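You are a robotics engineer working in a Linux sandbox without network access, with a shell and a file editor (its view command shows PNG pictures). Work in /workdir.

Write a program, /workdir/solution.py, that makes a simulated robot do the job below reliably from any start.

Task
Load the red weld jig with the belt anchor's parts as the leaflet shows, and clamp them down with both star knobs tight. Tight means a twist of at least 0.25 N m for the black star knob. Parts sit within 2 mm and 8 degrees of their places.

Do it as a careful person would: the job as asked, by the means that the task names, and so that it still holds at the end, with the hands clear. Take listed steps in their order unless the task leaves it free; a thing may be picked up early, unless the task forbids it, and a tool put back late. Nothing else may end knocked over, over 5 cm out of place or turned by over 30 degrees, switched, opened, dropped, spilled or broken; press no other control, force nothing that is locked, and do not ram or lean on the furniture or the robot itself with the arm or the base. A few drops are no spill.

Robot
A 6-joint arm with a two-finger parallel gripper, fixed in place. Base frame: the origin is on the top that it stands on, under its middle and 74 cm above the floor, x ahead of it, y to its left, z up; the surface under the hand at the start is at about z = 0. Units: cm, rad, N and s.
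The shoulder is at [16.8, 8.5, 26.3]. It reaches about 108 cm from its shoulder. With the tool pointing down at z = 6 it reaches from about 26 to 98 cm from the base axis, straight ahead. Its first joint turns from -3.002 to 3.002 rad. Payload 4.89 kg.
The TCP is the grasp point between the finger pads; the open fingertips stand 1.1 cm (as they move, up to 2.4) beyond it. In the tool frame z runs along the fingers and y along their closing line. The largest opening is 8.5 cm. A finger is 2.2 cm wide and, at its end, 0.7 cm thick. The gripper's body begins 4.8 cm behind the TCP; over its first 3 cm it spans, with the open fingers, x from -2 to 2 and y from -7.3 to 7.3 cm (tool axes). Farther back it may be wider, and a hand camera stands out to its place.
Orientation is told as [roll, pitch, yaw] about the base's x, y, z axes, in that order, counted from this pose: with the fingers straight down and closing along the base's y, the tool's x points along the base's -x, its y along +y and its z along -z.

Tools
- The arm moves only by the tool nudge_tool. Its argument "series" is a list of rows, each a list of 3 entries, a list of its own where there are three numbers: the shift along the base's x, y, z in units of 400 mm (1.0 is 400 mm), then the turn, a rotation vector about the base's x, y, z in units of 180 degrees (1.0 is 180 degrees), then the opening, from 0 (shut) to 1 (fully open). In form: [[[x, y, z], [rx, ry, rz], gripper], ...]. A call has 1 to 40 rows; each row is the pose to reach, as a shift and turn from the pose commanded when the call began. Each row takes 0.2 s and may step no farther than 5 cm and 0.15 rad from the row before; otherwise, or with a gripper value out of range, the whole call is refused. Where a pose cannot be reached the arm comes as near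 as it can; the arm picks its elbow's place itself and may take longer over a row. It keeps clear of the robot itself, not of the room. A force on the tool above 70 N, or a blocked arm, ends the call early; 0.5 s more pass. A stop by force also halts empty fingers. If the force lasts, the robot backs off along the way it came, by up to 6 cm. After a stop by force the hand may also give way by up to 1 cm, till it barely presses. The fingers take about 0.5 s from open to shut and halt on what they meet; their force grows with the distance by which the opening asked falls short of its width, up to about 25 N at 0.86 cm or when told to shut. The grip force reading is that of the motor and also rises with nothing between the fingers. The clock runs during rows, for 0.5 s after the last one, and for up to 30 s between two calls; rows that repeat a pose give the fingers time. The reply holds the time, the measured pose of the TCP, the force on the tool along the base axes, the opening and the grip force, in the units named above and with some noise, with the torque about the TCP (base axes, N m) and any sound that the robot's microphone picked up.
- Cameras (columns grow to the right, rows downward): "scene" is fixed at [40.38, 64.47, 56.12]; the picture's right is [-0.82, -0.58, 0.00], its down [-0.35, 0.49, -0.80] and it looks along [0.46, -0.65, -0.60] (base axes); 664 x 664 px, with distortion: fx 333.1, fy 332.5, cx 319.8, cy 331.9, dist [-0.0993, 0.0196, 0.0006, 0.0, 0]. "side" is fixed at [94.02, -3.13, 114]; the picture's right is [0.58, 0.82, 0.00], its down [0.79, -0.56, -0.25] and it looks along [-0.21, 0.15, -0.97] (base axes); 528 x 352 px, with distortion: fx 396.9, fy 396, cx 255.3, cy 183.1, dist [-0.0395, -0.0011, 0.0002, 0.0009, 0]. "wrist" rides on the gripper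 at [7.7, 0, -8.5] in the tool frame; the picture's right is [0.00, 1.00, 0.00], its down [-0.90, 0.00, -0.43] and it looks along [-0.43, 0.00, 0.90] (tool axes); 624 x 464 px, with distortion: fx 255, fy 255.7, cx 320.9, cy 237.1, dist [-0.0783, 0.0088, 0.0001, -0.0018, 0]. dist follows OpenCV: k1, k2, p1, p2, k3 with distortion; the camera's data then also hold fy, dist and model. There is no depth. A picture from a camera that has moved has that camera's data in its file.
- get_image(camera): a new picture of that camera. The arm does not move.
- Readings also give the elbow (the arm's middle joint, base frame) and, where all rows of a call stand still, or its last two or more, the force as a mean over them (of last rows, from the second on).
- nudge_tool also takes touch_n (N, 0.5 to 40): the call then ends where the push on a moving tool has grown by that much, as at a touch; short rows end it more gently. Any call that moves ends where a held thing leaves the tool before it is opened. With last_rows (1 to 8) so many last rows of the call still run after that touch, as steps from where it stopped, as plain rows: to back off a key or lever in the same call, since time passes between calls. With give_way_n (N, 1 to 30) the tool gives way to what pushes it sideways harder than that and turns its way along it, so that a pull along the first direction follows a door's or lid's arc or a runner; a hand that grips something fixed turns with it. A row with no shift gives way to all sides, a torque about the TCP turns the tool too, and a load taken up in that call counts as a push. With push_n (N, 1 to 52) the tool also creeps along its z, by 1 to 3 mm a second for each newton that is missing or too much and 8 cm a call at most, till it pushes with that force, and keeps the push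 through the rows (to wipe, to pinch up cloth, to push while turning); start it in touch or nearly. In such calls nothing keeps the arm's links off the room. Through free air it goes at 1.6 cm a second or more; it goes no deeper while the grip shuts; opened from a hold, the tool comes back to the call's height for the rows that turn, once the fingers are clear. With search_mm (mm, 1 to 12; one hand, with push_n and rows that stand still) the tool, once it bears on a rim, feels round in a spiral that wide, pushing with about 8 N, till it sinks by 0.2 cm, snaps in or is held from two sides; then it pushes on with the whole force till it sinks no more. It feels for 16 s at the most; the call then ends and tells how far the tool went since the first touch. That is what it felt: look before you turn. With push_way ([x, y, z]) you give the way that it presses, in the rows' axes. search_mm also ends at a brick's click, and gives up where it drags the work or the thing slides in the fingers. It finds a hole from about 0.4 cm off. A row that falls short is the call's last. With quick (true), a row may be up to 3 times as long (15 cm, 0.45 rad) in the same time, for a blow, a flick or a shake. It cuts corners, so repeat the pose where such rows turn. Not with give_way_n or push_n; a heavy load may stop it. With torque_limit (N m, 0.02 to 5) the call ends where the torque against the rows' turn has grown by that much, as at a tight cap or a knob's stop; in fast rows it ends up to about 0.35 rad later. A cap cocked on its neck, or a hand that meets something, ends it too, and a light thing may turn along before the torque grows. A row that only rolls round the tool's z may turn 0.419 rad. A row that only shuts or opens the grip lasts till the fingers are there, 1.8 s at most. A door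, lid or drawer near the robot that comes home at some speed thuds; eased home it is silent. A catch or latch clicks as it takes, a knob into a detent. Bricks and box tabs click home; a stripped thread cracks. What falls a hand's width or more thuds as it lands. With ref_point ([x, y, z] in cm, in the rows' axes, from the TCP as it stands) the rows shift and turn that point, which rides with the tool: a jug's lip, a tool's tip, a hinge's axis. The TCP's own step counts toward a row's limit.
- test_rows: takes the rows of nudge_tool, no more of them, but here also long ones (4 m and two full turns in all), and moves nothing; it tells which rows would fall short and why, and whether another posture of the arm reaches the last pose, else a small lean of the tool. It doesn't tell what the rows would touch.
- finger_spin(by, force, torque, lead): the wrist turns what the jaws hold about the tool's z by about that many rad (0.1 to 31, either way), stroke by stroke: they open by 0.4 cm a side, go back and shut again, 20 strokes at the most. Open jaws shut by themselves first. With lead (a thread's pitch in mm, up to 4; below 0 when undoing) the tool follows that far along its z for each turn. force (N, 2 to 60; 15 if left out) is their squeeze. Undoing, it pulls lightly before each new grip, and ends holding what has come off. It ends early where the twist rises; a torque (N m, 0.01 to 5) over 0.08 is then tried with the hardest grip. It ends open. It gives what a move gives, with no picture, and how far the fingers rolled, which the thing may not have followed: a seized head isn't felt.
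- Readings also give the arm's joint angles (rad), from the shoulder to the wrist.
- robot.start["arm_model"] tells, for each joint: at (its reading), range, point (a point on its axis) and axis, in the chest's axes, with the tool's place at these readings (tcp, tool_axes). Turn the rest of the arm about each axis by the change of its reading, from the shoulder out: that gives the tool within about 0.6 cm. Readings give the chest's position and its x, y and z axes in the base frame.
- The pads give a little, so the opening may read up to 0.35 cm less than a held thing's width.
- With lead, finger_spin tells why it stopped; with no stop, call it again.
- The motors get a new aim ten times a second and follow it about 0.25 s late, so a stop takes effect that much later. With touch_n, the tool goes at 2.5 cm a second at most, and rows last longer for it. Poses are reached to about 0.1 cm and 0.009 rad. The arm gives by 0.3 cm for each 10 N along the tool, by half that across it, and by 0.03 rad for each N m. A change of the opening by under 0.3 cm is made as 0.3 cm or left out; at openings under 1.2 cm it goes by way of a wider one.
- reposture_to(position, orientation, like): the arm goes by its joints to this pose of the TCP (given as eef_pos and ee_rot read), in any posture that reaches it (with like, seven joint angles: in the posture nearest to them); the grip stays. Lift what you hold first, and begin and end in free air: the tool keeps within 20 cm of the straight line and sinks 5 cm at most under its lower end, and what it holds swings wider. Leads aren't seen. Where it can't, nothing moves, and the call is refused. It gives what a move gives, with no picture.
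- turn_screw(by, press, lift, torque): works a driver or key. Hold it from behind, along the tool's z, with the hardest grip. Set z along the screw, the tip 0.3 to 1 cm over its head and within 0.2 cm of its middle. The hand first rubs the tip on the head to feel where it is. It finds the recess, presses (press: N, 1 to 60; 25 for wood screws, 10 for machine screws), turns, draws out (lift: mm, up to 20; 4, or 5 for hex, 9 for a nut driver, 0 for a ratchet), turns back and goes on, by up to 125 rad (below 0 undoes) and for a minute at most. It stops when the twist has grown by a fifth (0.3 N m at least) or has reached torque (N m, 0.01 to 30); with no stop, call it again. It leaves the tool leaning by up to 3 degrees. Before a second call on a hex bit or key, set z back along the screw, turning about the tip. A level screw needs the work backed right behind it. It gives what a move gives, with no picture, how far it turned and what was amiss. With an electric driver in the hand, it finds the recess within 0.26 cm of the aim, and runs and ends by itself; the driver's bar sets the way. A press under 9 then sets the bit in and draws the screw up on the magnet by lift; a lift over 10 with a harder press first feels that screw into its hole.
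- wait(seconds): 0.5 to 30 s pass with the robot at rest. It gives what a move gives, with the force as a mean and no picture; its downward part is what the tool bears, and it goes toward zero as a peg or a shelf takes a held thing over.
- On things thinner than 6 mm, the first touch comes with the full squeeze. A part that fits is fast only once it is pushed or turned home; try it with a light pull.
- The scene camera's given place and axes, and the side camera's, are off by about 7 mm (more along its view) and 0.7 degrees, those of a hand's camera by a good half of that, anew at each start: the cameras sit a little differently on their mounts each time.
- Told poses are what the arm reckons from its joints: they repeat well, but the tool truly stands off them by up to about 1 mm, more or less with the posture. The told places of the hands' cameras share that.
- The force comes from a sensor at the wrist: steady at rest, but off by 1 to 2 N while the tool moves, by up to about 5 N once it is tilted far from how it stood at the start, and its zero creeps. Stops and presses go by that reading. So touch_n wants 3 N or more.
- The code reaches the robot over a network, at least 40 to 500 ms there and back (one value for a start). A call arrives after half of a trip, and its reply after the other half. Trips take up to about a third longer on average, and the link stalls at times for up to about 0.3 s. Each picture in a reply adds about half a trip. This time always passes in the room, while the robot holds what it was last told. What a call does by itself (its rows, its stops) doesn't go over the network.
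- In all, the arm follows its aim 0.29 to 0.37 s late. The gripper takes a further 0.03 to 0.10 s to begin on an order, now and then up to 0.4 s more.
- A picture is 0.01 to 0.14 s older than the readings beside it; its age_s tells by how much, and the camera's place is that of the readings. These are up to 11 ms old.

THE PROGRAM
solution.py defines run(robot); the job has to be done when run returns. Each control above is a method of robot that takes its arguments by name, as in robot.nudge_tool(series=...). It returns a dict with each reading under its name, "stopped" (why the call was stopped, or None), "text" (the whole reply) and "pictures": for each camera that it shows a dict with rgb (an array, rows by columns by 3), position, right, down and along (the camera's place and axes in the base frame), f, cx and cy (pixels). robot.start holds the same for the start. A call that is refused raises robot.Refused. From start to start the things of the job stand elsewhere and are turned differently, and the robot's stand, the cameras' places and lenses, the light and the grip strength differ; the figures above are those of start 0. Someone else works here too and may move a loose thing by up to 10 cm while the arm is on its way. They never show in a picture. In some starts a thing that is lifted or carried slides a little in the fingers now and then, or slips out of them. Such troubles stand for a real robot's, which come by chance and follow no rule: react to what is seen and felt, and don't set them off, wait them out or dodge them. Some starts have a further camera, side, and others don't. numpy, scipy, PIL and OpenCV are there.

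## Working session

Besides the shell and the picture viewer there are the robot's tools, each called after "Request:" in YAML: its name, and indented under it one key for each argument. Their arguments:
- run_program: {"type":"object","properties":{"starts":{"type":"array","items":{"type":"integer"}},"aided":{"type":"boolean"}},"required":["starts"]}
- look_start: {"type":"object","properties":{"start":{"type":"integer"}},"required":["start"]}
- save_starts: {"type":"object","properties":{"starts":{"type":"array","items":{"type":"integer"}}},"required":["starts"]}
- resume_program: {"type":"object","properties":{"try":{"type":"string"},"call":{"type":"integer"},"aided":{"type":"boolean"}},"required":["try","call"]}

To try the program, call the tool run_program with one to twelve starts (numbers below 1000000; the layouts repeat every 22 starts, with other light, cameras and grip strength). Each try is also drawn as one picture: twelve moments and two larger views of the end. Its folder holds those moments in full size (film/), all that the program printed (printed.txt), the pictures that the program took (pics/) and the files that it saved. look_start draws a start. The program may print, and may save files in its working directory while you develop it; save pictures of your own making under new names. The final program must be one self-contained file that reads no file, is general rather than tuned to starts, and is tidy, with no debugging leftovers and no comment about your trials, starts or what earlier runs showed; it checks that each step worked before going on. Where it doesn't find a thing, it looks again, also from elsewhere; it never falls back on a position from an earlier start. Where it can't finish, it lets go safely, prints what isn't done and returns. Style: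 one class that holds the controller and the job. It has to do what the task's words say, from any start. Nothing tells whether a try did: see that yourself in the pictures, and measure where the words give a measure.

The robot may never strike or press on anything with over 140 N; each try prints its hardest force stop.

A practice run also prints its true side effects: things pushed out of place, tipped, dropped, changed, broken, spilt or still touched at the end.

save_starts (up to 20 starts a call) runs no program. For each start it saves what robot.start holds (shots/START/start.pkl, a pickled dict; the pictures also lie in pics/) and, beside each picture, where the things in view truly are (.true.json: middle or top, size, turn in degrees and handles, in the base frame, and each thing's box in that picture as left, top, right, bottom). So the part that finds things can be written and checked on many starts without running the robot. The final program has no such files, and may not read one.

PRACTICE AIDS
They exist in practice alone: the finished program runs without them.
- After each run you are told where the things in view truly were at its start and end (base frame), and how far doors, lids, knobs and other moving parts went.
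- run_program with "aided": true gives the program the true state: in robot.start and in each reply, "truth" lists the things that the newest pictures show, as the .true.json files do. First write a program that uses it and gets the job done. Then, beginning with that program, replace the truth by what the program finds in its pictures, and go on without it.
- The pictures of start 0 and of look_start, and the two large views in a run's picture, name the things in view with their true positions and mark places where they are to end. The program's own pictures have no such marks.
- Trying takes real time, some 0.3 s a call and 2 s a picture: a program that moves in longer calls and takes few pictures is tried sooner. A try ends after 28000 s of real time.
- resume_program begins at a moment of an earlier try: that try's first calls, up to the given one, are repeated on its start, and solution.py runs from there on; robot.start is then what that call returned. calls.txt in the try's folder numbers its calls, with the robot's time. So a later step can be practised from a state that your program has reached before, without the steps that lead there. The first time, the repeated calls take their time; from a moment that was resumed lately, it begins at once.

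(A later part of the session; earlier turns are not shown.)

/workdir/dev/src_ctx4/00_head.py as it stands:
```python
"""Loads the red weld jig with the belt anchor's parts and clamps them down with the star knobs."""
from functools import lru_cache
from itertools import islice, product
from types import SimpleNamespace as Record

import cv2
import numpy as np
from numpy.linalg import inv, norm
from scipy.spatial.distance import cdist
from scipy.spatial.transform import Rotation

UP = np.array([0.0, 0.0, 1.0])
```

View /workdir/v/a.png

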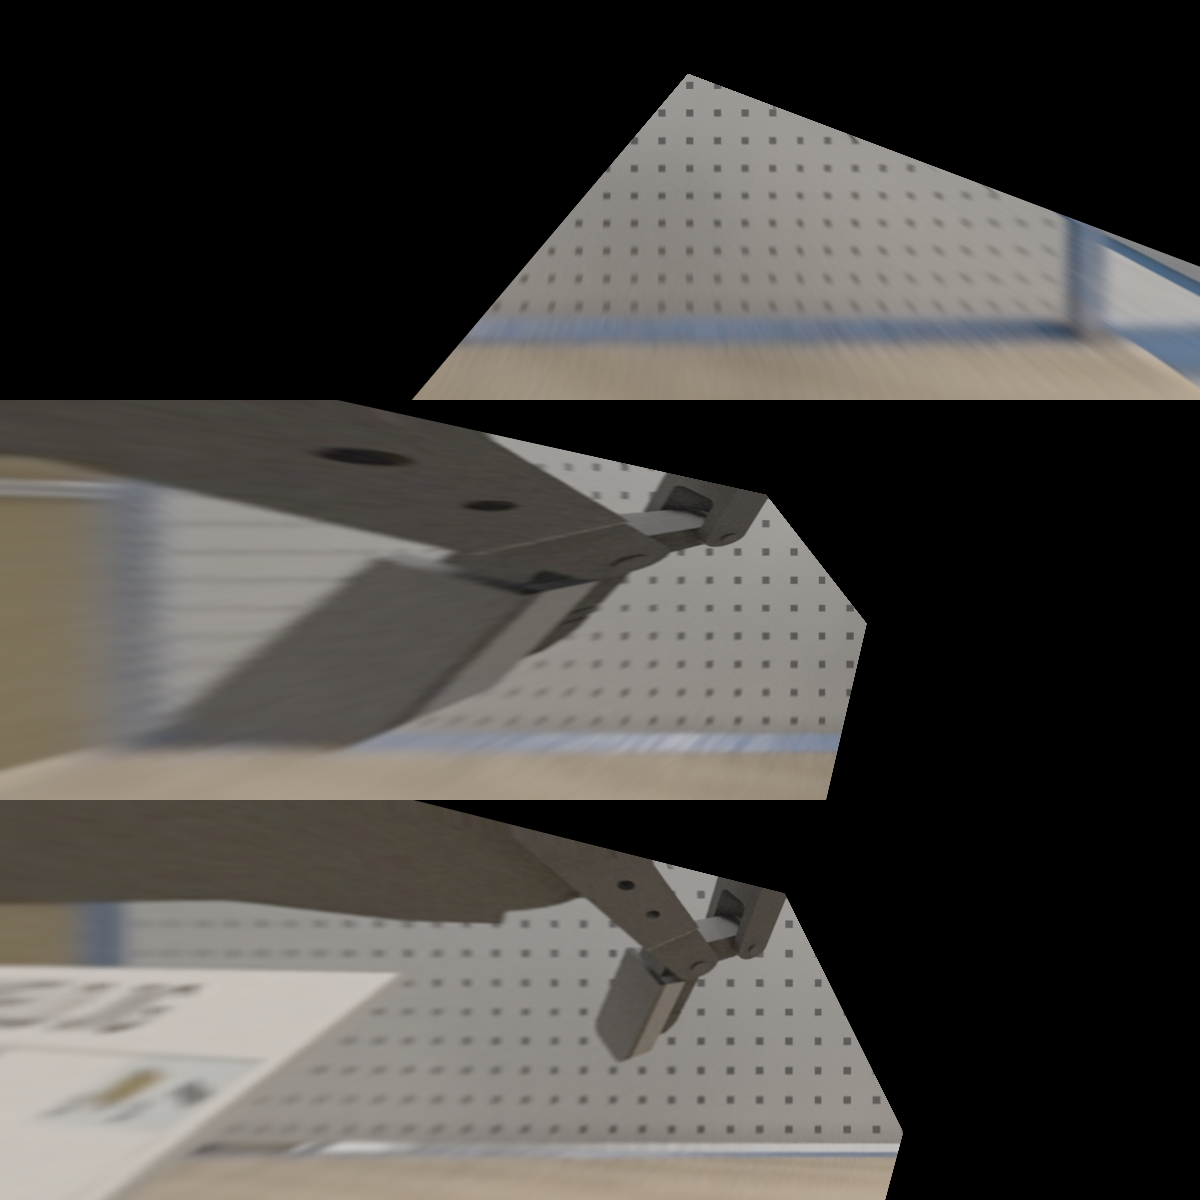

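```bash
cd /workdir/dev; wc -l src/*; cat src/00_head.py src/10_geometry.py src/20_models.py
```

```text
   13 src/00_head.py
  146 src/10_geometry.py
  169 src/20_models.py
   89 src/30_arm.py
  202 src/40_vision.py
  254 src/45_detect.py
  340 src/50_plan.py
  487 src/60_job.py
   96 src/90_debug.py
 1796 total
"""Loads the red weld jig with the belt anchor's parts and clamps them down with the star knobs."""
from contextlib import suppress
from functools import lru_cache
from itertools import islice, product
from types import SimpleNamespace as Record

import cv2
import numpy as np
from numpy.linalg import inv, norm
from scipy.spatial.distance import cdist
from scipy.spatial.transform import Rotation

UP = np.array([0.0, 0.0, 1.0])
# ----------------------------------------------------------------------------------------------
# Poses and solids (cm, rad; a pose is a 4 x 4 matrix)
# ----------------------------------------------------------------------------------------------

def pose(x=0.0, y=0.0, z=0.0, yaw=0.0):
    c, s = np.cos(yaw), np.sin(yaw)
    return np.array([[c, -s, 0, x], [s, c, 0, y], [0, 0, 1, z], [0, 0, 0, 1.0]])


def twist(vector):
    """The pose with shift vector[:3] and rotation vector vector[3:]."""
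    frame = np.eye(4)
    frame[:3, :3] = cv2.Rodrigues(np.array(vector[3:], float))[0]
    frame[:3, 3] = vector[:3]
    return frame


def tilt(about_x=0.0, about_y=0.0):
    return twist([0, 0, 0, about_x, 0, 0]) @ twist([0, 0, 0, 0, about_y, 0])


def rotation_vector(frame):
    return Rotation.from_matrix(frame[:3, :3]).as_rotvec()


def apply(frame, points):
    return np.asarray(points, float) @ frame[:3, :3].T + frame[:3, 3]


def shifted(frame, shift):
    return pose(*shift) @ frame


def yaw_of(frame):
    return np.arctan2(frame[1, 0], frame[0, 0])


def separation(one, other):
    """How far two poses are apart, a tenth of a radian counting as a centimetre."""
    return norm((one - other)[:3, 3]) + 7.1 * norm((one - other)[:3, :3])


def unit(vectors):
    return vectors / np.maximum(np.linalg.norm(vectors, axis=-1, keepdims=True), 1e-9)


def loft(first, second):
    """The convex solid between two like polygons: its corners, faces and edges."""
    n = len(first)
    corners = np.array([*first, *second], float)
    faces = [[i, (i + 1) % n, (i + 1) % n + n, i + n] for i in range(n)]
    faces += [list(range(n)), list(range(n, 2 * n))]
    planes = []
    for face in faces:
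        ring = corners[face]
        normal = unit(np.cross(ring, np.roll(ring, -1, 0)).sum(0))
        normal *= np.sign(normal @ (ring.mean(0) - corners.mean(0)))
        planes.append([*normal, -normal @ ring.mean(0)])
    edges = []
    for i in range(n):
        j = (i + 1) % n
        edges += [(i, j, i, n), (i + n, j + n, i, n + 1), (j, j + n, i, j)]
    return Record(corners=corners, faces=faces, planes=np.array(planes), edges=edges)


def prism(outline, z0, z1):
    return loft([(x, y, z0) for x, y in outline], [(x, y, z1) for x, y in outline])


def bar(profile, x0, x1):
    return loft([(x0, y, z) for y, z in profile], [(x1, y, z) for y, z in profile])


def box(x0, x1, y0, y1, z0, z1):
    return prism([(x0, y0), (x1, y0), (x1, y1), (x0, y1)], z0, z1)


def rod(x, y, radius, z0, z1, top_radius=None, sides=16):
    angles = np.arange(sides) * 2 * np.pi / sides
    return loft(*[[(x + r * np.cos(a), y + r * np.sin(a), z) for a in angles]
                  for r, z in ((radius, z0), (top_radius or radius, z1))])


def stack_planes(solids):
    """The solids' planes as one array; short lists are filled up by repeating."""
    most = max(len(solid.planes) for solid in solids)
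    return np.array([np.resize(solid.planes, (most, 4)) for solid in solids])


def distance(planes, points):
    """Signed distance (a lower bound) of each point from the nearest of the solids."""
    flat = planes.reshape(-1, 4)
    side = points @ flat[:, :3].T + flat[:, 3]
    return side.reshape(len(points), *planes.shape[:2]).max(2).min(1)


def hidden(planes, points, eye):
    """Which of the points one of the solids hides from the eye."""
    flat = planes.reshape(-1, 4).astype(np.float32)
    size = (len(points), *planes.shape[:2])
    start = (points.astype(np.float32) @ flat[:, :3].T + flat[:, 3]).reshape(size)
    end = (flat[:, :3] @ eye + flat[:, 3]).astype(np.float32).reshape(size[1:])
    with np.errstate(divide="ignore", invalid="ignore"):
        crossing = start / (start - end)
    enter = np.where(start > 0, np.where(end > 0, 2, crossing), 0).max(2)
    leave = np.where((start <= 0) & (end > 0), crossing, 1).min(2)
    return (enter < leave).any(1)


def shape(solids, holes=(), step=0.3):
    """A rigid body of solids with upright holes (x, y, radius, z0, z1), sampled along its edges."""
    planes = stack_planes(solids)
    rows = []
    for solid in solids:
        for i, j, left, right in solid.edges:
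            a, b = solid.corners[i], solid.corners[j]
            count = int(np.linalg.norm(b - a) / step + 0.63)
            rows += [(a + (b - a) * (k + 0.5) / count, unit(b - a), solid.planes[left, :3],
                      solid.planes[right, :3]) for k in range(count)]
    points, _, one, two = np.array(rows).transpose(1, 0, 2)
    bend = (one * two).sum(1, keepdims=True)
    over_one, over_two = unit(one * bend - two), unit(two * bend - one)
    buried = [distance(planes, points + 0.02 * way) < 0
              for way in (one + over_one, two + over_two, one + two)]
    seam = np.where(buried[2], buried[0] & buried[1], buried[0] | buried[1])
    rows = [row for row, drop in zip(rows, seam) if not drop]
    lifts = [unit(row[2] + row[3]) for row in rows]
    concave = (buried[2] & ~seam)[~seam]
    for k in np.nonzero(concave)[0]:
        point, tangent, one, two = rows[k]
        if distance(planes, (point + 0.02 * (one - two))[None])[0] < 0:
            one, two = two, one
        rows[k], lifts[k] = (point, tangent, one, one + 1e-3 * two), unit(one - two)
    sharp = [c or row[2] @ row[3] < 0.9 for row, c in zip(rows, concave)]
    edge_count = len(rows)
    for x, y, radius, z0, z1 in holes:
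        for angle in np.arange(14) * np.pi / 7:
            out = np.array([np.cos(angle), np.sin(angle), 0])
            for z, up in ((z1, UP), (z0, -UP)):
                rows.append((np.array([x, y, z]) + radius * out, np.cross(UP, out), up, -out))
                lifts.append(up)
                sharp.append(True)
    points, tangents, one, two = np.array(rows).transpose(1, 0, 2)
    return Record(solids=solids, holes=holes, planes=planes, points=points, tangents=tangents,
                  one=one, two=two, lifted=points + 0.03 * np.array(lifts), sharp=np.array(sharp),
                  rims=np.arange(len(rows)) >= edge_count, corners=np.vstack([solid.corners for solid in solids]))
# ----------------------------------------------------------------------------------------------
# The jig, the parts and the leaflet's plan (the jig's x runs along the channel, y to the back)
# ----------------------------------------------------------------------------------------------

SHEET = 0.25
BORE = 0.5
SIDES = (-1, 1)


def pin(x, y, z0, z1, radius=0.45):
    return [rod(x, y, radius, z0, z1 - 0.65), rod(x, y, radius, z1 - 0.65, z1, 0.16)]


def jig_shape():
    solids = [box(-15, 15, -10, 8.8, 0, 1.6), box(-4.4, 4.4, -2, 2, 1.6, 3),
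              box(-4.8, 4.8, -9.1, -6.9, 1.6, 1.63)]
    for s in SIDES:
        solids += [box(s * 5.2, s * 8.8, 3.2, 7, 1.6, 3), box(s * 8.3, s * 10.5, -9.1, -7.1, 1.6, 5.8),
                   *pin(s * 2.6, 0, 3, 9), *pin(s * 7.6, 0, 1.6, 4.7), *pin(s * 11.2, 0, 1.6, 5.05),
                   *pin(s * 7, 5.4, 3, 5.05), rod(s * 9.4, -5.5, 0.39, 1.6, 8.15),
                   rod(s * 9.4, -8, 0.28, 5.8, 7.2),
                   rod(s * 13.6, -8.6, 0.61, 1.6, 1.75), rod(s * 13.6, 7.4, 0.61, 1.6, 1.75)]
    return shape(solids, step=0.5)


def channel_shape(length, width, height, holes):
    x, y = length / 2, width / 2
    walls = [box(-x, x, s * y, s * (y - SHEET), SHEET, height) for s in SIDES]
    return shape([box(-x, x, -y, y, 0, SHEET), *walls],
                 [(s * at, 0, BORE, 0, SHEET) for at in holes for s in SIDES])


def angle_shape(width, back, front):
    x = width / 2
    return shape([box(-x, x, back, front, 0, SHEET), box(-x, x, back, back + SHEET, SHEET, 4.04)],
                 [(0, 0, BORE, 0, SHEET)])


def knob_shape():
    lobe = [(0, 0, 0), (1.26, -0.73, 0), (2.03, -0.19, 0), (2.03, 0.19, 0), (1.26, 0.73, 0)]
    lobes = [prism(apply(pose(yaw=k * np.pi / 3), lobe)[:, :2], 1.3, 2.5) for k in range(6)]
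    return shape([rod(0, 0, 0.9, 0, 1.3), *lobes])


JIG = jig_shape()
BENCH = box(-70, 70, -24.5, 50.5, -0.01, 0)
LEAFLET = shape([bar([(0, 0.25), (15.15, 26.5), (15.4, 26.35), (0.25, 0.1)], -21, 21)], step=1)
EASEL = shape([bar([(-0.2, 0), (15.1, 26.5), (15.5, 26.5), (19.3, 0)], -21, 21)], step=1)
TOP_EDGE = pose(0, 15.27, 26.42) @ tilt(-np.pi / 6)
STAND = shape([box(-21, 15.1, -21.5, 13, 6.8, 10.3), rod(0, 0, 14, 0, 6.8), rod(6, 0, 7.7, 10.3, 34)], step=1)
SHAPES = {
    "block": shape([box(-3.1, 3.1, -2.2, 2.2, 0, 1.4)], [(s * 1.8, 0, 0.47, 0, 1.4) for s in SIDES]),
    "channel": channel_shape(26, 5.6, 2.78, (2.6, 7.6, 11.2)),
    "bracket": angle_shape(4.36, -2.55, 1.78),
    "doubler": channel_shape(10, 5, 4.25, (2.6,)),
    "bulkhead": angle_shape(4.86, -1.4, 1.385),
    "tube": shape([rod(0, 0, 1, 0, 4)], [(0, 0, 0.46, 0, 4)]),
    "nut": shape([box(-0.93, 0.93, -0.93, 0.93, 0, 0.9)], [(0, 0, 0.47, 0, 0.9)], step=0.2),
    "plate": channel_shape(10, 5, 1.45, (2.6,)),
    "strap": shape([bar([(-3.5, 0), (3.6, 0), (3.6, 0.55), (1.7, 1.38), (-3.5, 1.38)], -1.1, 1.1)],
                   [(0, 0, 0.43, 0, 1.38), (0, -2.5, 0.32, 0, 1.38)]),
    "knob": knob_shape(),
}
TUBE_TOP = shape([rod(0, 0, 1, 3.9, 4)])
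COLOURS = {"block": "copper", "bracket": "yellow", "strap": "yellow", "channel": "steel",
           "doubler": "steel", "plate": "steel", "tube": "steel", "bulkhead": "black", "nut": "black",
           "knob": "black"}
REPEATS = {"block": 2, "channel": 2, "doubler": 2, "plate": 2, "nut": 4, "knob": 6, "tube": 24,
           "bracket": 1, "bulkhead": 1, "strap": 1}
PEGBOARD = shape([box(-74, 74, 49.5, 56, 0, 95)], step=8)
POLE = shape([rod(-14, -14.5, 8, 10.3, 120, sides=8)], step=3)

# The leaflet's steps in their order: each part with its place in the jig.
PLAN = [
    *[("block", pose(s * 9.4, 0, 1.6)) for s in SIDES],
    ("channel", pose(0, 0, 3)),
    *[("bracket", pose(s * 7, 5.4, 3)) for s in SIDES],
    ("doubler", pose(0, 0, 3.25)),
    *[("bulkhead", pose(s * 7.6, 0, 3.25, -s * np.pi / 2)) for s in SIDES],
    *[("tube", pose(s * 2.6, 0, 3.5)) for s in SIDES],
    *[("nut", pose(s * x, y, 3.25)) for x, y in ((11.2, 0), (7, 5.4)) for s in SIDES],
    ("plate", pose(0, 0, 7.5)),
    *[("strap", pose(s * 9.4, -5.5, 5.8)) for s in SIDES],
    *[("knob", pose(s * 9.4, -5.5, 7.2)) for s in SIDES],
]
# Heights in the jig at which a part on its way down meets a pin's tip or an edge.
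ENTRIES = {"block": (5.05, 4.7), "channel": (9, 5.05), "bracket": (5.8, 5.05), "doubler": (9, 5.8),
           "bulkhead": (5.8, 4.7), "tube": (9,), "nut": (5.05,), "plate": (9,), "strap": (8.15, 7.2),
           "knob": (8.15,)}


def pinch(line, middle, width, depths=(2.2,), slides=(), skew=0.0, cost=0.0):
    """Two faces to hold a part by: their normal, the point between them and their distance.

    depths (below the part's top) and slides (along the faces) tell where the pads may go; skew is
    how far askew the fingers may close and still turn the part square to them.
    """
    return Record(line=np.array(line, float), middle=np.array(middle, float), width=width, depths=depths,
                  slides=(0, *slides), skew=skew, cost=cost)


def heading(yaw):
    return np.array([np.cos(yaw), np.sin(yaw), 0])


def channel_pinches(width, height, depths, slides):
    walls = [pinch(Y, (0, s * (width - SHEET) / 2, height / 2), SHEET, (min(height - 0.5, 2.2),), slides, 1.0, 1.0)
             for s in SIDES]
    return [pinch(Y, (0, 0, height / 2), width, depths, slides, 0.6), *walls, pinch(Z, (0, 0, height / 2), height)]


def angle_pinches(width, back, front, depths):
    return [pinch(Y, (0, back + SHEET / 2, 2), SHEET, depths, (1.3,), 1.0),
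            pinch(Z, (0, (back + front) / 2, SHEET / 2), SHEET, skew=1.0),
            pinch(X, (0, back + 0.3, 0.3), width, (1.5, 3.0), cost=3.0)]


X, Y, Z = np.eye(3)
PINCHES = {
    "block": [pinch(Y, (0, 0, 0.7), 4.4, (1.15,), (1, 2), 0.6), pinch(X, (0, 0, 0.7), 6.2, (1.15,), (1,), 0.6, 0.2),
              pinch(Z, (0, 0, 0.7), 1.4, skew=1.0)],
    "channel": channel_pinches(5.6, 2.78, (2.0, 1.0), ()),
    "bracket": angle_pinches(4.4, -2.55, 1.8, (1.0, 2.2)),
    "doubler": channel_pinches(5.0, 4.25, (1.4, 2.5), (2, 3.6)),
    "bulkhead": angle_pinches(4.9, -1.4, 1.4, (2.0, 1.2)),
    "tube": [pinch(heading(k * np.pi / 12), (0, 0, 2), 2.0, (1.9,)) for k in range(12)],
    "nut": [pinch(line, (0, 0, 0.45), 1.86, (0.7,), (0.5,), 0.8) for line in (X, Y)],
    "plate": channel_pinches(5.0, 1.45, (1.15,), (2, 3.6)),
    "strap": [pinch(X, (0, -0.4, 0.7), 2.2, (1.1,), (1.2, 2.2), 1.0), pinch(Y, (0, 0.05, 0.5), 7.1, (1.2,), (), 0.2, 1.5),
              pinch(Z, (0, -0.8, 0.69), 1.38, skew=1.0)],
    "knob": [*[pinch(heading((k + 0.5) * np.pi / 3), (0, 0, 1.9), 3.7, (1.5,), (), 0.6) for k in range(3)],
             *[pinch(heading(k * np.pi / 3), (0, 0, 1.9), 4.06, (1.5,), cost=4.0) for k in range(3)]],
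}
# How a toppled part can lie: its own direction that points down, and the turns it takes to right it.
TOPPLES = {
    "block": [(X, 1), (Y, 1)],
    "tube": [(X, 1)],
    "nut": [(X, 1)],
    "strap": [(X, 1), (-X, 1), (-Y, 1), (Z, 2)],
    "bracket": [(X, 1), (-X, 1), (-Y, 2), (unit(3.75 * Y + 4.1 * Z), 3)],
    "bulkhead": [(X, 1), (-X, 1), (-Y, 2), (unit(3.75 * Y + 2.55 * Z), 3)],
    "knob": [(unit(1.3 * Y - 0.95 * Z), 1), (Y, 1), (Z, 2)],
    **{kind: [(X, 1), (Y, 2), (Z, 2)] for kind in ("channel", "doubler", "plate")},
}
REVERSIBLE = ("block", "tube", "nut")


def grounded(kind, place):
    """The part's pose, turned as given, with its middle over the origin and its lowest point at z = 0."""
    corners = apply(place, SHAPES[kind].corners)
    return shifted(place, -np.array([*(corners.min(0) + corners.max(0))[:2] / 2, corners[:, 2].min()]))


def lying(kind, down):
    """The pose in which the part rests with this direction of its own pointing down."""
    axis = np.cross(down, -UP) if abs(down[2]) < 0.99 else X
    return grounded(kind, twist([0, 0, 0, *unit(axis) * np.arccos(-down[2])]))


@lru_cache(maxsize=None)
def rests(kind):
    """Every way the part can lie, as (its direction that points down, turns from upright)."""
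    yaws = np.arange(REPEATS[kind]) * 2 * np.pi / REPEATS[kind]
    return [(-Z, 0), *[(Z, 0)] * (kind in REVERSIBLE),
            *[(apply(pose(yaw=yaw), down), count) for down, count in TOPPLES[kind] for yaw in yaws]]


def turns_to_right(kind, place):
    return max(rests(kind), key=lambda rest: -rest[0] @ place[2, :3])[1]
```

```bash
cd /workdir/dev; cat src/30_arm.py src/50_plan.py
```

```text
# ----------------------------------------------------------------------------------------------
# The arm and the hand
# ----------------------------------------------------------------------------------------------

SHOULDER = np.array([6.0, 0.0, 26.3])
UPPER_ARM, FOREARM, WRIST_LINK, WRIST_OFFSET, HAND_LENGTH = 42.5, 39.2, 9.97, 13.4, 24.2
JOINT_LOW = np.array([-2.9, -1.6, 0.14, -1.1, 0.45, -2.98])
JOINT_HIGH = np.array([2.9, 1.9, 2.78, 4.7, 2.7, 2.98])
POINT_DOWN = np.diag([-1.0, 1.0, -1.0, 1.0])
FULL_GAP = 8.5


def arm_axes(turn):
    return np.array([np.cos(turn), np.sin(turn), 0]), np.array([-np.sin(turn), np.cos(turn), 0])


def arm_chain(joints):
    """The elbow, the forearm's end and the wrist's centre (in the arm's plane), and the tool."""
    out, left = arm_axes(joints[0])
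    slope = joints[1] + joints[2]
    droop = slope - joints[3]
    link = np.cos(droop) * out - np.sin(droop) * UP
    elbow = SHOULDER + UPPER_ARM * (np.sin(joints[1]) * out + np.cos(joints[1]) * UP)
    end = elbow + FOREARM * (np.sin(slope) * out + np.cos(slope) * UP)
    wrist = end + WRIST_OFFSET * left + WRIST_LINK * link
    z = np.cos(joints[4]) * left - np.sin(joints[4]) * (np.cos(droop) * UP + np.sin(droop) * out)
    x = -link * np.cos(joints[5]) - np.cross(z, link) * np.sin(joints[5])
    tool = np.eye(4)
    tool[:3] = np.column_stack([x, np.cross(z, x), z, wrist + HAND_LENGTH * z])
    return elbow, end, wrist, tool


def joints_for(tool, limited=True):
    """The joint angles for a pose of the tool, or None if it is out of reach."""
    x, z = tool[:3, 0], tool[:3, 2]
    wrist = tool[:3, 3] - HAND_LENGTH * z - SHOULDER
    radius = np.hypot(wrist[0], wrist[1])
    if limited and radius < WRIST_OFFSET + 4:
        return None
    turn = np.arctan2(wrist[1], wrist[0]) - np.arcsin(min(WRIST_OFFSET / radius, 1))
    out, left = arm_axes(turn)
    droop = np.arctan2(-z @ out, -z[2])
    link = np.cos(droop) * out - np.sin(droop) * UP
    ahead, height = (wrist - WRIST_LINK * link) @ out, wrist[2] - WRIST_LINK * link[2]
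    bend = (ahead ** 2 + height ** 2 - UPPER_ARM ** 2 - FOREARM ** 2) / (2 * UPPER_ARM * FOREARM)
    elbow = np.arccos(np.clip(bend, -1, 1))
    lift = np.arctan2(ahead, height) - np.arctan2(FOREARM * np.sin(elbow),
                                                  UPPER_ARM + FOREARM * np.cos(elbow))
    joints = np.array([turn, lift, elbow, lift + elbow - droop, np.arccos(np.clip(z @ left, -1, 1)),
                       np.arctan2(link @ tool[:3, 1], -link @ x)])
    if limited and not ((joints > JOINT_LOW) & (joints < JOINT_HIGH)).all():
        return None
    return joints


def arm_spheres(joints):
    """Centres and radii of spheres that cover the arm from the shoulder to the flange."""
    elbow, end, wrist, tool = arm_chain(joints)
    left, z = arm_axes(joints[0])[1], tool[:3, 2]
    corner = end + WRIST_OFFSET * left
    links = [(SHOULDER + 13.8 * left, elbow + 13.8 * left, 5.2, 12), (elbow + 15 * left, elbow, 6.0, 4),
             (elbow, end, 4.1, 12), (end - left, corner, 4.2, 5),
             (corner + 0.25 * (corner - wrist), wrist, 4.2, 4), (wrist - 2.5 * z, wrist + 10 * z, 4.2, 6)]
    return (np.vstack([np.linspace(a, b, count) for a, b, _, count in links]),
            np.concatenate([np.full(count, radius) for _, _, radius, count in links]))


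def fingertip(gap):
    """How far the fingertips stand beyond the TCP at this opening."""
    return np.sqrt(5.75 ** 2 - (gap / 2 - 0.55) ** 2) - 3.35


@lru_cache(maxsize=None)
def hand_shape(gap):
    """The gripper and its camera in the tool's frame; the first two solids are the pads."""
    y, tip = gap / 2, fingertip(gap)
    swing = 0.8 * (1 - gap / FULL_GAP) - 0.13
    knuckle_y, knuckle_z = 3.06 + 3.18 * np.cos(swing), -8.35 + 3.18 * np.sin(swing)
    links = [
        (1.1, [(y, tip), (y + 0.7, tip), (y + 0.7, tip - 3.75), (y, tip - 3.75)]),
        (0.75, [(y + 0.7, tip - 0.6), (y + 1.3, tip - 1.3), (y + 1.45, tip - 3.9), (y + 0.7, tip - 3.9)]),
        (1.35, [(y + 0.2, tip - 3.8), (y + 1.5, tip - 3.8), (y + 3.1, tip - 4.6), (y + 3.1, tip - 5.6),
                (y + 0.2, tip - 5.0)]),
        (1.95, [(y + 0.15, tip - 4.3), (y + 1.35, tip - 4.3), (2.2, -8), (0.6, -7.5)]),
        (1.35, [(y + 2, tip - 4.7), (y + 3.1, tip - 4.7), (knuckle_y + 0.8, knuckle_z),
                (knuckle_y, knuckle_z - 0.8), (3, -9)])]
    solids = [bar([(s * a, b) for a, b in profile], -half, half) for half, profile in links for s in SIDES]
    solids += [box(-3.4, 3.4, -4, 4, -14, -6.4), box(3.4, 10, -2.4, 2.4, -12.5, -7)]
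    return shape(solids, step=0.6)
# ----------------------------------------------------------------------------------------------
# Planning moves and grips
# ----------------------------------------------------------------------------------------------

LEANS = sorted({s * lean for lean in (0, 0.15, 0.3, 0.42, 0.54, 0.66, 0.78, 0.9, 1.02) for s in SIDES})
DETOUR = 2.0
STAND_OFF = 9.0
HOVER = 11.0
LEEWAY = 2.9
EDGE_GAP = 4.5


def obstacle(body, place):
    """A body at its place, ready for distance tests."""
    points = apply(place, np.vstack([body.points, body.corners]))
    return Record(points=points, planes=body.planes @ inv(place), low=points.min(0), high=points.max(0))


def clearance(one, others, enough):
    """The distance of one obstacle from the others, or enough if it is more."""
    least = enough
    for other in others:
        if (other.low - enough < one.high).all() and (one.low - enough < other.high).all():
            for a, b in ((one, other), (other, one)):
                near = a.points[((a.points > b.low - enough) & (a.points < b.high + enough)).all(1)]
                if len(near):
                    least = min(least, distance(b.planes, near).min())
    return least


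def hand_at(tool, gap):
    return obstacle(hand_shape(round(gap, 1)), tool)


def ball_distance(thing, centres):
    """The distance of each point from a convex obstacle."""
    planes = thing.planes[0]
    sides = centres @ planes[:, :3].T + planes[:, 3]
    lengths = sides.max(1)
    beside = (distance(thing.planes, centres - lengths[:, None] * planes[sides.argmax(1), :3]) > 0.01) & (lengths < 10)
    lengths[beside] = cdist(centres[beside], thing.points).min(1, initial=np.inf)
    return lengths


def leeway(tool, room):
    """The arm's distance from the furniture at this pose; zero if it cannot go there."""
    joints = joints_for(tool)
    if joints is None or any(separation(tool, other) < 2.5 for other in room.shunned):
        return 0.0
    centres, radii = arm_spheres(joints)
    hand = apply(tool, hand_shape(FULL_GAP).corners)
    if ((centres[:, 2] - radii).min() < 5.0 or (distance(room.stand.planes, centres[16:]) - radii[16:]).min() < 4.3
            or (cdist(hand, centres[:28]) - radii[:28]).min() < 4.3):
        return 0.0
    return min((ball_distance(thing, centres) - radii).min() for thing in room.furniture)


def is_free(tool, gap, room, things, held=None, margin=1.2):
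    """Whether arm, hand and held part keep the margin from everything at this pose."""
    if leeway(tool, room) < LEEWAY + margin:
        return False
    movers = [hand_at(tool, gap)] + ([obstacle(SHAPES[held.kind], tool @ held.hold)] if held else [])
    margin = max(margin, 0.3)
    return all(mover.low[2] > margin and clearance(mover, room.fixed + things, margin) >= margin
               for mover in movers)


def straight(start, goal, step=3.0):
    """Poses along a straight line; the last is the goal."""
    turn, shift = rotation_vector(goal @ inv(start)), (goal - start)[:3, 3]
    count = int(max(norm(shift) / step, norm(turn) / 0.1)) + 1
    return [shifted(twist([0, 0, 0, *turn * share]) @ shifted(start, -start[:3, 3]), start[:3, 3] + shift * share)
            for share in np.arange(1, count + 1) / count]


def swing(start, goal):
    """Poses along an even motion of all joints; the last is the goal."""
    first, last = joints_for(start, False), joints_for(goal, False)
    fine = [arm_chain(joints)[3] for joints in np.linspace(first, last, 17)]
    count = int(16 * max(max(norm((a - b)[:3, 3]) / 4.2, norm(rotation_vector(a @ inv(b))) / 0.135)
                         for a, b in zip(fine, fine[1:]))) + 1
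    return [arm_chain(joints)[3] for joints in np.linspace(first, last, count + 1)[1:-1]] + [goal]


def raised(tool, height, outward=0.0):
    out = unit(tool[:3, 3] * [1, 1, 0] - SHOULDER * [1, 1, 0])
    return shifted(tool, UP * max(height - tool[2, 3], 0) + outward * out)


def straight_wrist(tool):
    """The tool's pose with the arm as it is, but without the wrist's sideways bend."""
    joints = joints_for(tool, False)
    return arm_chain([*joints[:4], np.pi / 2, joints[5]])[3]


def route(start, goal, gap, room, things, held):
    """A free way between two poses, or None."""
    def at_an_end(tool):
        return min(separation(tool, start), separation(tool, goal)) < 1.5

    sidesteps = sorted([*product((0, 8, -8), repeat=2), (-16, -16)], key=norm)
    for margin, height, (leave, arrive), bent in product((1.5, 0.7, -0.4), (0, 17, 24, 32, 42), sidesteps, (True, False)):
        first, last = raised(start, height, leave), raised(goal, height, arrive)
        if joints_for(last) is None or (height and joints_for(first) is None) or (height < 24 and not bent):
            continue
        stops = [first, last] if bent else [first, straight_wrist(first), straight_wrist(last), last]
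        path = [*straight(start, first), *(tool for leg in zip(stops, stops[1:]) for tool in swing(*leg)),
                *straight(last, goal)]
        if all(at_an_end(tool) or is_free(tool, gap, room, things, held, margin) for tool in path):
            return path
    return None


@lru_cache(maxsize=None)
def leaning_pad(width, depth, lean):
    """The tool's pose that centres the pads' lowest depth over the origin, their lowest edge at z = 0."""
    tool = tilt(0, lean) @ POINT_DOWN
    x, back = np.meshgrid(np.linspace(-1.1, 1.1, 23), np.linspace(0, 3, 31))
    pad = apply(tool, np.column_stack([x.ravel(), 0 * x.ravel(), fingertip(width) - back.ravel()]))
    lowest = pad[:, 2].min()
    return shifted(tool, [-pad[pad[:, 2] < lowest + depth, 0].mean(), 0, -lowest])


def grips(kind, place):
    """The ways to take a part where it lies, the likeliest first."""
    top = apply(place, SHAPES[kind].corners)[:, 2].max()
    upright = place[2, 2] > 0.9
    options = []
    for faces in PINCHES[kind]:
        if abs(place[2, :3] @ faces.line) > 0.1:
            continue
        depths = faces.depths if upright else sorted({min(depth, top - 0.2) for depth in (0.8, 1.1, 1.5, 2.2)})[::-1]
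        slides = {s * slide for slide in (faces.slides if upright else (0, 0.5, 1, 1.6, 2.5)) for s in SIDES}
        skews = [skew for skew in np.arange(-5, 6) * 0.2 if abs(skew) < faces.skew + 0.01]
        for (rank, depth), slide, lean, skew in product(enumerate(depths), sorted(slides), LEANS, skews):
            cost = faces.cost + 0.1 * rank + 0.3 * bool(slide) + 0.2 * abs(slide) + 2 * abs(lean) + 0.3 * bool(lean)
            options.append((cost + DETOUR * bool(skew) + 1.5 * abs(skew), faces, depth, slide, lean, skew))
    for cost, faces, depth, slide, lean, skew in sorted(options, key=lambda option: option[0]):
        line = place[:3, :3] @ faces.line
        middle = apply(place, faces.middle) + slide * np.cross(UP, line)
        for flip in (0, np.pi):
            frame = pose(*middle[:2], max(top - depth, 0.2), np.arctan2(-line[0], line[1]) + flip)
            hold, squared = (inv(frame @ pose(yaw=yaw) @ leaning_pad(faces.width, depth, lean)) @ place
                             for yaw in (skew, 0))
            yield Record(kind=kind, hold=hold, squared=squared, width=faces.width, skew=skew, cost=cost)


def contact_area(grip):
    """How much of the less covered pad lies on the part."""
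    x, back = np.meshgrid(np.linspace(-1.05, 1.05, 15), np.linspace(0.07, 3, 21))
    pads = [np.column_stack([x.ravel(), np.full(x.size, s * (grip.width / 2 - 0.1)), fingertip(grip.width) - back.ravel()])
            for s in SIDES]
    return 0.022 * min((distance(SHAPES[grip.kind].planes, apply(inv(grip.squared), pad)) < 0).sum() for pad in pads)


def way_down(grip, place):
    """How the tool stands as it sets the part down at the origin, if toppled then nearer to upright."""
    left = turns_to_right(grip.kind, place)
    best = Record(tool=grounded(grip.kind, place) @ inv(grip.squared), cost=30.0 * (left > 0), rights=False)
    area = contact_area(grip) if left else 1
    down, line = -place[2, :3], grip.squared[1, :3]
    for goal, count in rests(grip.kind):
        angle = np.arccos(np.clip(goal @ down, -1, 1))
        if count < left and abs(goal @ line) < 0.1 and angle < 2.45 and area > 0.25:
            turned = place @ twist([0, 0, 0, *unit(np.cross(goal, down)) * min(angle, 1.7)])
            tool = grounded(grip.kind, turned) @ inv(grip.squared)
            corners = apply(tool, hand_shape(round(grip.width, 1)).corners)
            fall = max(0.15 - corners[:, 2].min(), 0.7 - corners[32:, 2].min(), 0)
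            lean = np.arccos(np.clip(-tool[2, 2], -1, 1))
            cost = 3 * count + 6 * fall + 2 * lean + 3 * max(lean - 0.8, 0) + 1.5 / area
            if fall < 1.2 and lean < 0.96 and cost < best.cost:
                best = Record(tool=shifted(tool, UP * fall), cost=cost, rights=True)
    return best if area > 0.25 else None


def way_out(grip, part, room, things):
    """How the hand best comes to a part on the bench and leaves with it: opening, direction, cost."""
    tool = part.place @ inv(grip.hold)
    spare = leeway(tool, room)
    if spare < LEEWAY:
        return None
    near, body = room.fixed + things, SHAPES[part.kind]
    itself = obstacle(body, part.place)
    shut = clearance(hand_at(tool, grip.width), near, 0.8)
    span = grip.width / np.cos(grip.skew) + 2.2 * np.tan(abs(grip.skew))
    if part.kind in ("nut", "knob"):
        span = min(span, 2 * norm(body.corners[:, :2], axis=1).max())
    for play in (1.8, 1.3, 0.9):
        gap = min(span + play, FULL_GAP)
        hand = hand_at(tool, gap)
        if shut < 0.15 or hand.low[2] < 0.1 or clearance(hand, near, 0.2) < 0.15 or clearance(hand, [itself], 0.3) < 0.25:
            continue
        for way in (-tool[:3, 2], UP):
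            if not is_free(shifted(tool, way * STAND_OFF), gap, room, things):
                continue
            steps = [way * length for length in (0, 1, 2, 3, 4.5, 6.5)]
            hands = min(clearance(hand_at(shifted(tool, step), gap), near, 0.8) for step in steps)
            load = min(clearance(obstacle(body, shifted(part.place, step)), near, 0.3) for step in steps)
            if hands >= 0.15 and load >= min(0.3, clearance(itself, near, 0.3) - 0.02):
                return Record(gap=gap, way=way, cost=1.8 - play + 2 * (0.8 - min(shut, hands)) + 2 * max(4.5 - spare, 0))
    return None


def way_in(grip, target, room, things):
    """How the held part best goes to its place in the jig: its pose there, the opening to let go with, cost."""
    repeats = REPEATS[grip.kind]
    places = [target @ pose(yaw=2 * np.pi * k / repeats) for k in range(repeats)]
    tools = [place @ inv(grip.hold) for place in places]
    if grip.skew or (grip.kind == "knob" and tools[0][2, 2] > -0.99):
        return None
    best = None
    for place, tool in sorted(zip(places, tools), key=lambda each: abs(joints_for(each[1], False)[5])):
        turn = 0.05 * abs(joints_for(tool, False)[5])
        if (best and turn >= best.cost) or any(
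                leeway(shifted(tool, UP * rise), room) < LEEWAY + 0.7 for rise in (0, HOVER - place[2, 3])):
            continue
        for play in (1.2, 0.7):
            gap, spare = min(grip.width + play, FULL_GAP), 0.5
            for rise, opening in ((0, gap), (0, grip.width), (1, gap), (2.5, gap), (4.5, gap)):
                if spare > 0.12:
                    spare = clearance(hand_at(shifted(tool, UP * rise), opening), room.fixed + things, spare)
            cost = 0.5 * (1.2 - play) + 2 * (0.5 - spare) + turn
            if spare > 0.12 and (best is None or cost < best.cost):
                best = Record(place=place, gap=gap, cost=cost)
    return best


def choose_grip(part, target, room, things):
    """The best grip for a part; one that cannot go straight into the jig costs a detour."""
    best, left, downs = None, turns_to_right(part.kind, part.place), {}
    for grip in grips(part.kind, part.place):
        if best and grip.cost + 3 * left >= best.cost - 0.2:
            break
        if grip.squared.tobytes() not in downs:
            downs[grip.squared.tobytes()] = way_down(grip, part.place)
        grip.down = downs[grip.squared.tobytes()]
        if not grip.down or (best and grip.cost + grip.down.cost >= best.cost):
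            continue
        grip.lift = way_out(grip, part, room, things)
        if grip.lift:
            entry = None if left or target is None else way_in(grip, target, room, things)
            grip.direct = entry is not None
            grip.cost += grip.lift.cost + (entry.cost if entry else DETOUR * (not grip.skew) + grip.down.cost)
            if best is None or grip.cost < best.cost:
                best = grip
    return best


def make_room(jig=None, leaflet=None):
    """The things that stay where they are, as far as they are known."""
    stand, furniture = obstacle(STAND, np.eye(4)), [obstacle(POLE, np.eye(4))]
    furniture += [obstacle(body, place) for body, place in ((PEGBOARD, jig), (EASEL, leaflet)) if place is not None]
    return Record(stand=stand, furniture=furniture, shunned=[],
                  fixed=[stand, *furniture] + ([] if jig is None else [obstacle(JIG, jig)]))


def descent(kind, place):
    """The part's poses in the jig's frame from above down to its seat, in short steps where it may touch."""
    steps, height, seat = [], HOVER, place[2, 3] - 0.12
    while height > seat:
        aside = 0.12 if kind == "bracket" and height > 5.5 else 0.0
        steps.append(shifted(place, [0, aside, height - place[2, 3]]))
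        wary = height < seat + 0.7 or any(-0.6 < height - entry < 0.65 for entry in ENTRIES[kind])
        height -= 0.15 if wary else 0.45
    return [*steps, shifted(place, -0.12 * UP)]


def parking_spots(grip, origin, jig, room, things):
    """Tool poses that set the held part down on a free spot in easy reach, the best first."""
    size = norm(apply(grip.down.tool @ grip.hold, SHAPES[grip.kind].corners)[:, :2], axis=1).max()
    rim = np.vstack([thing.points[::3] for thing in things + room.fixed])[:, :2]
    spots = apply(jig, [(x, y, 0) for x in range(-46, 47, 2) for y in range(-16, 21, 2)])
    spare = cdist(spots[:, :2], rim).min(1) - size
    radius = norm(spots[:, :2] - SHOULDER[:2], axis=1)
    costs = (0.5 * np.maximum(6 - spare, 0) + 0.1 * np.maximum(abs(radius - 58) - 18, 0)
             + 0.02 * norm((spots - origin)[:, :2], axis=1))
    gap = min(grip.lift.gap + 1, FULL_GAP)
    for k in np.argsort(costs):
        if spare[k] > 1.0 and 32 < radius[k] < 86:
            for turn in (0, 0.5, -0.5, 1.0, -1.0, 1.6, -1.6, 2.3, -2.3, 3.1):
                tool = pose(*spots[k], turn) @ grip.down.tool
                if (leeway(tool, room) > LEEWAY + 1.5 and is_free(shifted(tool, UP * STAND_OFF), FULL_GAP, room, things)
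                        and clearance(obstacle(SHAPES[grip.kind], tool @ grip.hold), room.fixed, 1.0) >= 1.0
                        and all(clearance(hand_at(shifted(tool, UP * rise), gap), room.fixed + things, 1.0) >= 1.0
                                for rise in (0, 3, 6))):
                    yield tool


def settled(kind, place):
    """The pose in which a part that is let go like this comes to rest on the bench."""
    down, count = max(rests(kind), key=lambda rest: -rest[0] @ place[2, :3])
    axis = np.cross(place[:3, :3] @ down, -UP)
    level = twist([0, 0, 0, *unit(axis) * np.arcsin(min(norm(axis), 1))]) @ place
    middle = apply(place, SHAPES[kind].corners).mean(0)
    return pose(*middle[:2]) @ grounded(kind, level if count else pose(yaw=yaw_of(level)))


def choose_parking(grip, origin, target, jig, room, things):
    """The tool's pose that sets the held part down where the next grip gets it on, or None."""
    spots = list(islice(parking_spots(grip, origin, jig, room, things), 10))
    for tool in spots:
        place = settled(grip.kind, tool @ grip.hold)
        again = choose_grip(Record(kind=grip.kind, place=place), target, room, things)
        if again and (again.direct or again.down.rights or target is None):
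            return tool
    return spots[0] if spots else None


def plan_carry(start, goal, jig, things):
    """The tool's poses that take the leaflet by its top edge from one place to another, or None."""
    back = jig[:3, 1] * ((goal - start)[:3, 3] @ jig[:3, 1])
    corner = shifted(start, back) if back @ jig[:3, 1] > 0 else shifted(goal, -back)
    places, bare = [start, *straight(start, corner, 1.0), *straight(corner, goal, 1.0)], make_room(jig)
    gaps = [clearance(obstacle(EASEL, place), bare.fixed + things, 1.0) for place in places]
    if min(gaps) < min(gaps[0], gaps[-1]) - 0.1:
        return None
    rooms = [(place, make_room(jig, place)) for place in (start, goal, *places[3::3])]
    for along, lean, flip in sorted(product((0, -4, 4), LEANS, (0, np.pi)), key=lambda each: abs(each[0]) + 4 * abs(each[1])):
        hold = TOP_EDGE @ pose(along, 0, -2, flip) @ leaning_pad(0.3, 2, lean)
        if (clearance(hand_at(hold, 0.3), [obstacle(LEAFLET, np.eye(4))], 0.1) > -0.05
                and all(is_free(place @ hold @ pose(0, 0, -STAND_OFF), EDGE_GAP, room, things) for place, room in rooms[:2])
                and all(is_free(place @ hold, EDGE_GAP, bare, things) and leeway(place @ hold, room) > LEEWAY + 0.5
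                        for place, room in rooms)):
            return [place @ hold for place in places]
    return None


def leaflet_places(leaflet, jig, tools, things):
    """Free places for the leaflet that leave room for the first of these tool poses; best, for the others too."""
    hands, rated = [hand_at(tool, FULL_GAP) for tool in tools], []
    others = make_room(jig).fixed + things
    for shift in product(range(-36, 37, 4), (0, 3, 6, 9, 12)):
        place = shifted(leaflet, jig[:3, :2] @ shift)
        room, easel = make_room(jig, place), obstacle(EASEL, place)
        if any(shift) and abs((inv(jig) @ place)[0, 3]) < 45 and clearance(easel, others, 2.0) >= 2.0:
            spare = np.array([min(leeway(tool, room) - LEEWAY, clearance(hand, [easel], 4.0))
                              for tool, hand in zip(tools, hands)])
            if spare[0] > 0.8:
                rated.append((np.maximum(3.5 - spare, 0).sum() + 0.08 * norm(shift), place))
    return [place for _, place in sorted(rated, key=lambda each: each[0])]
```

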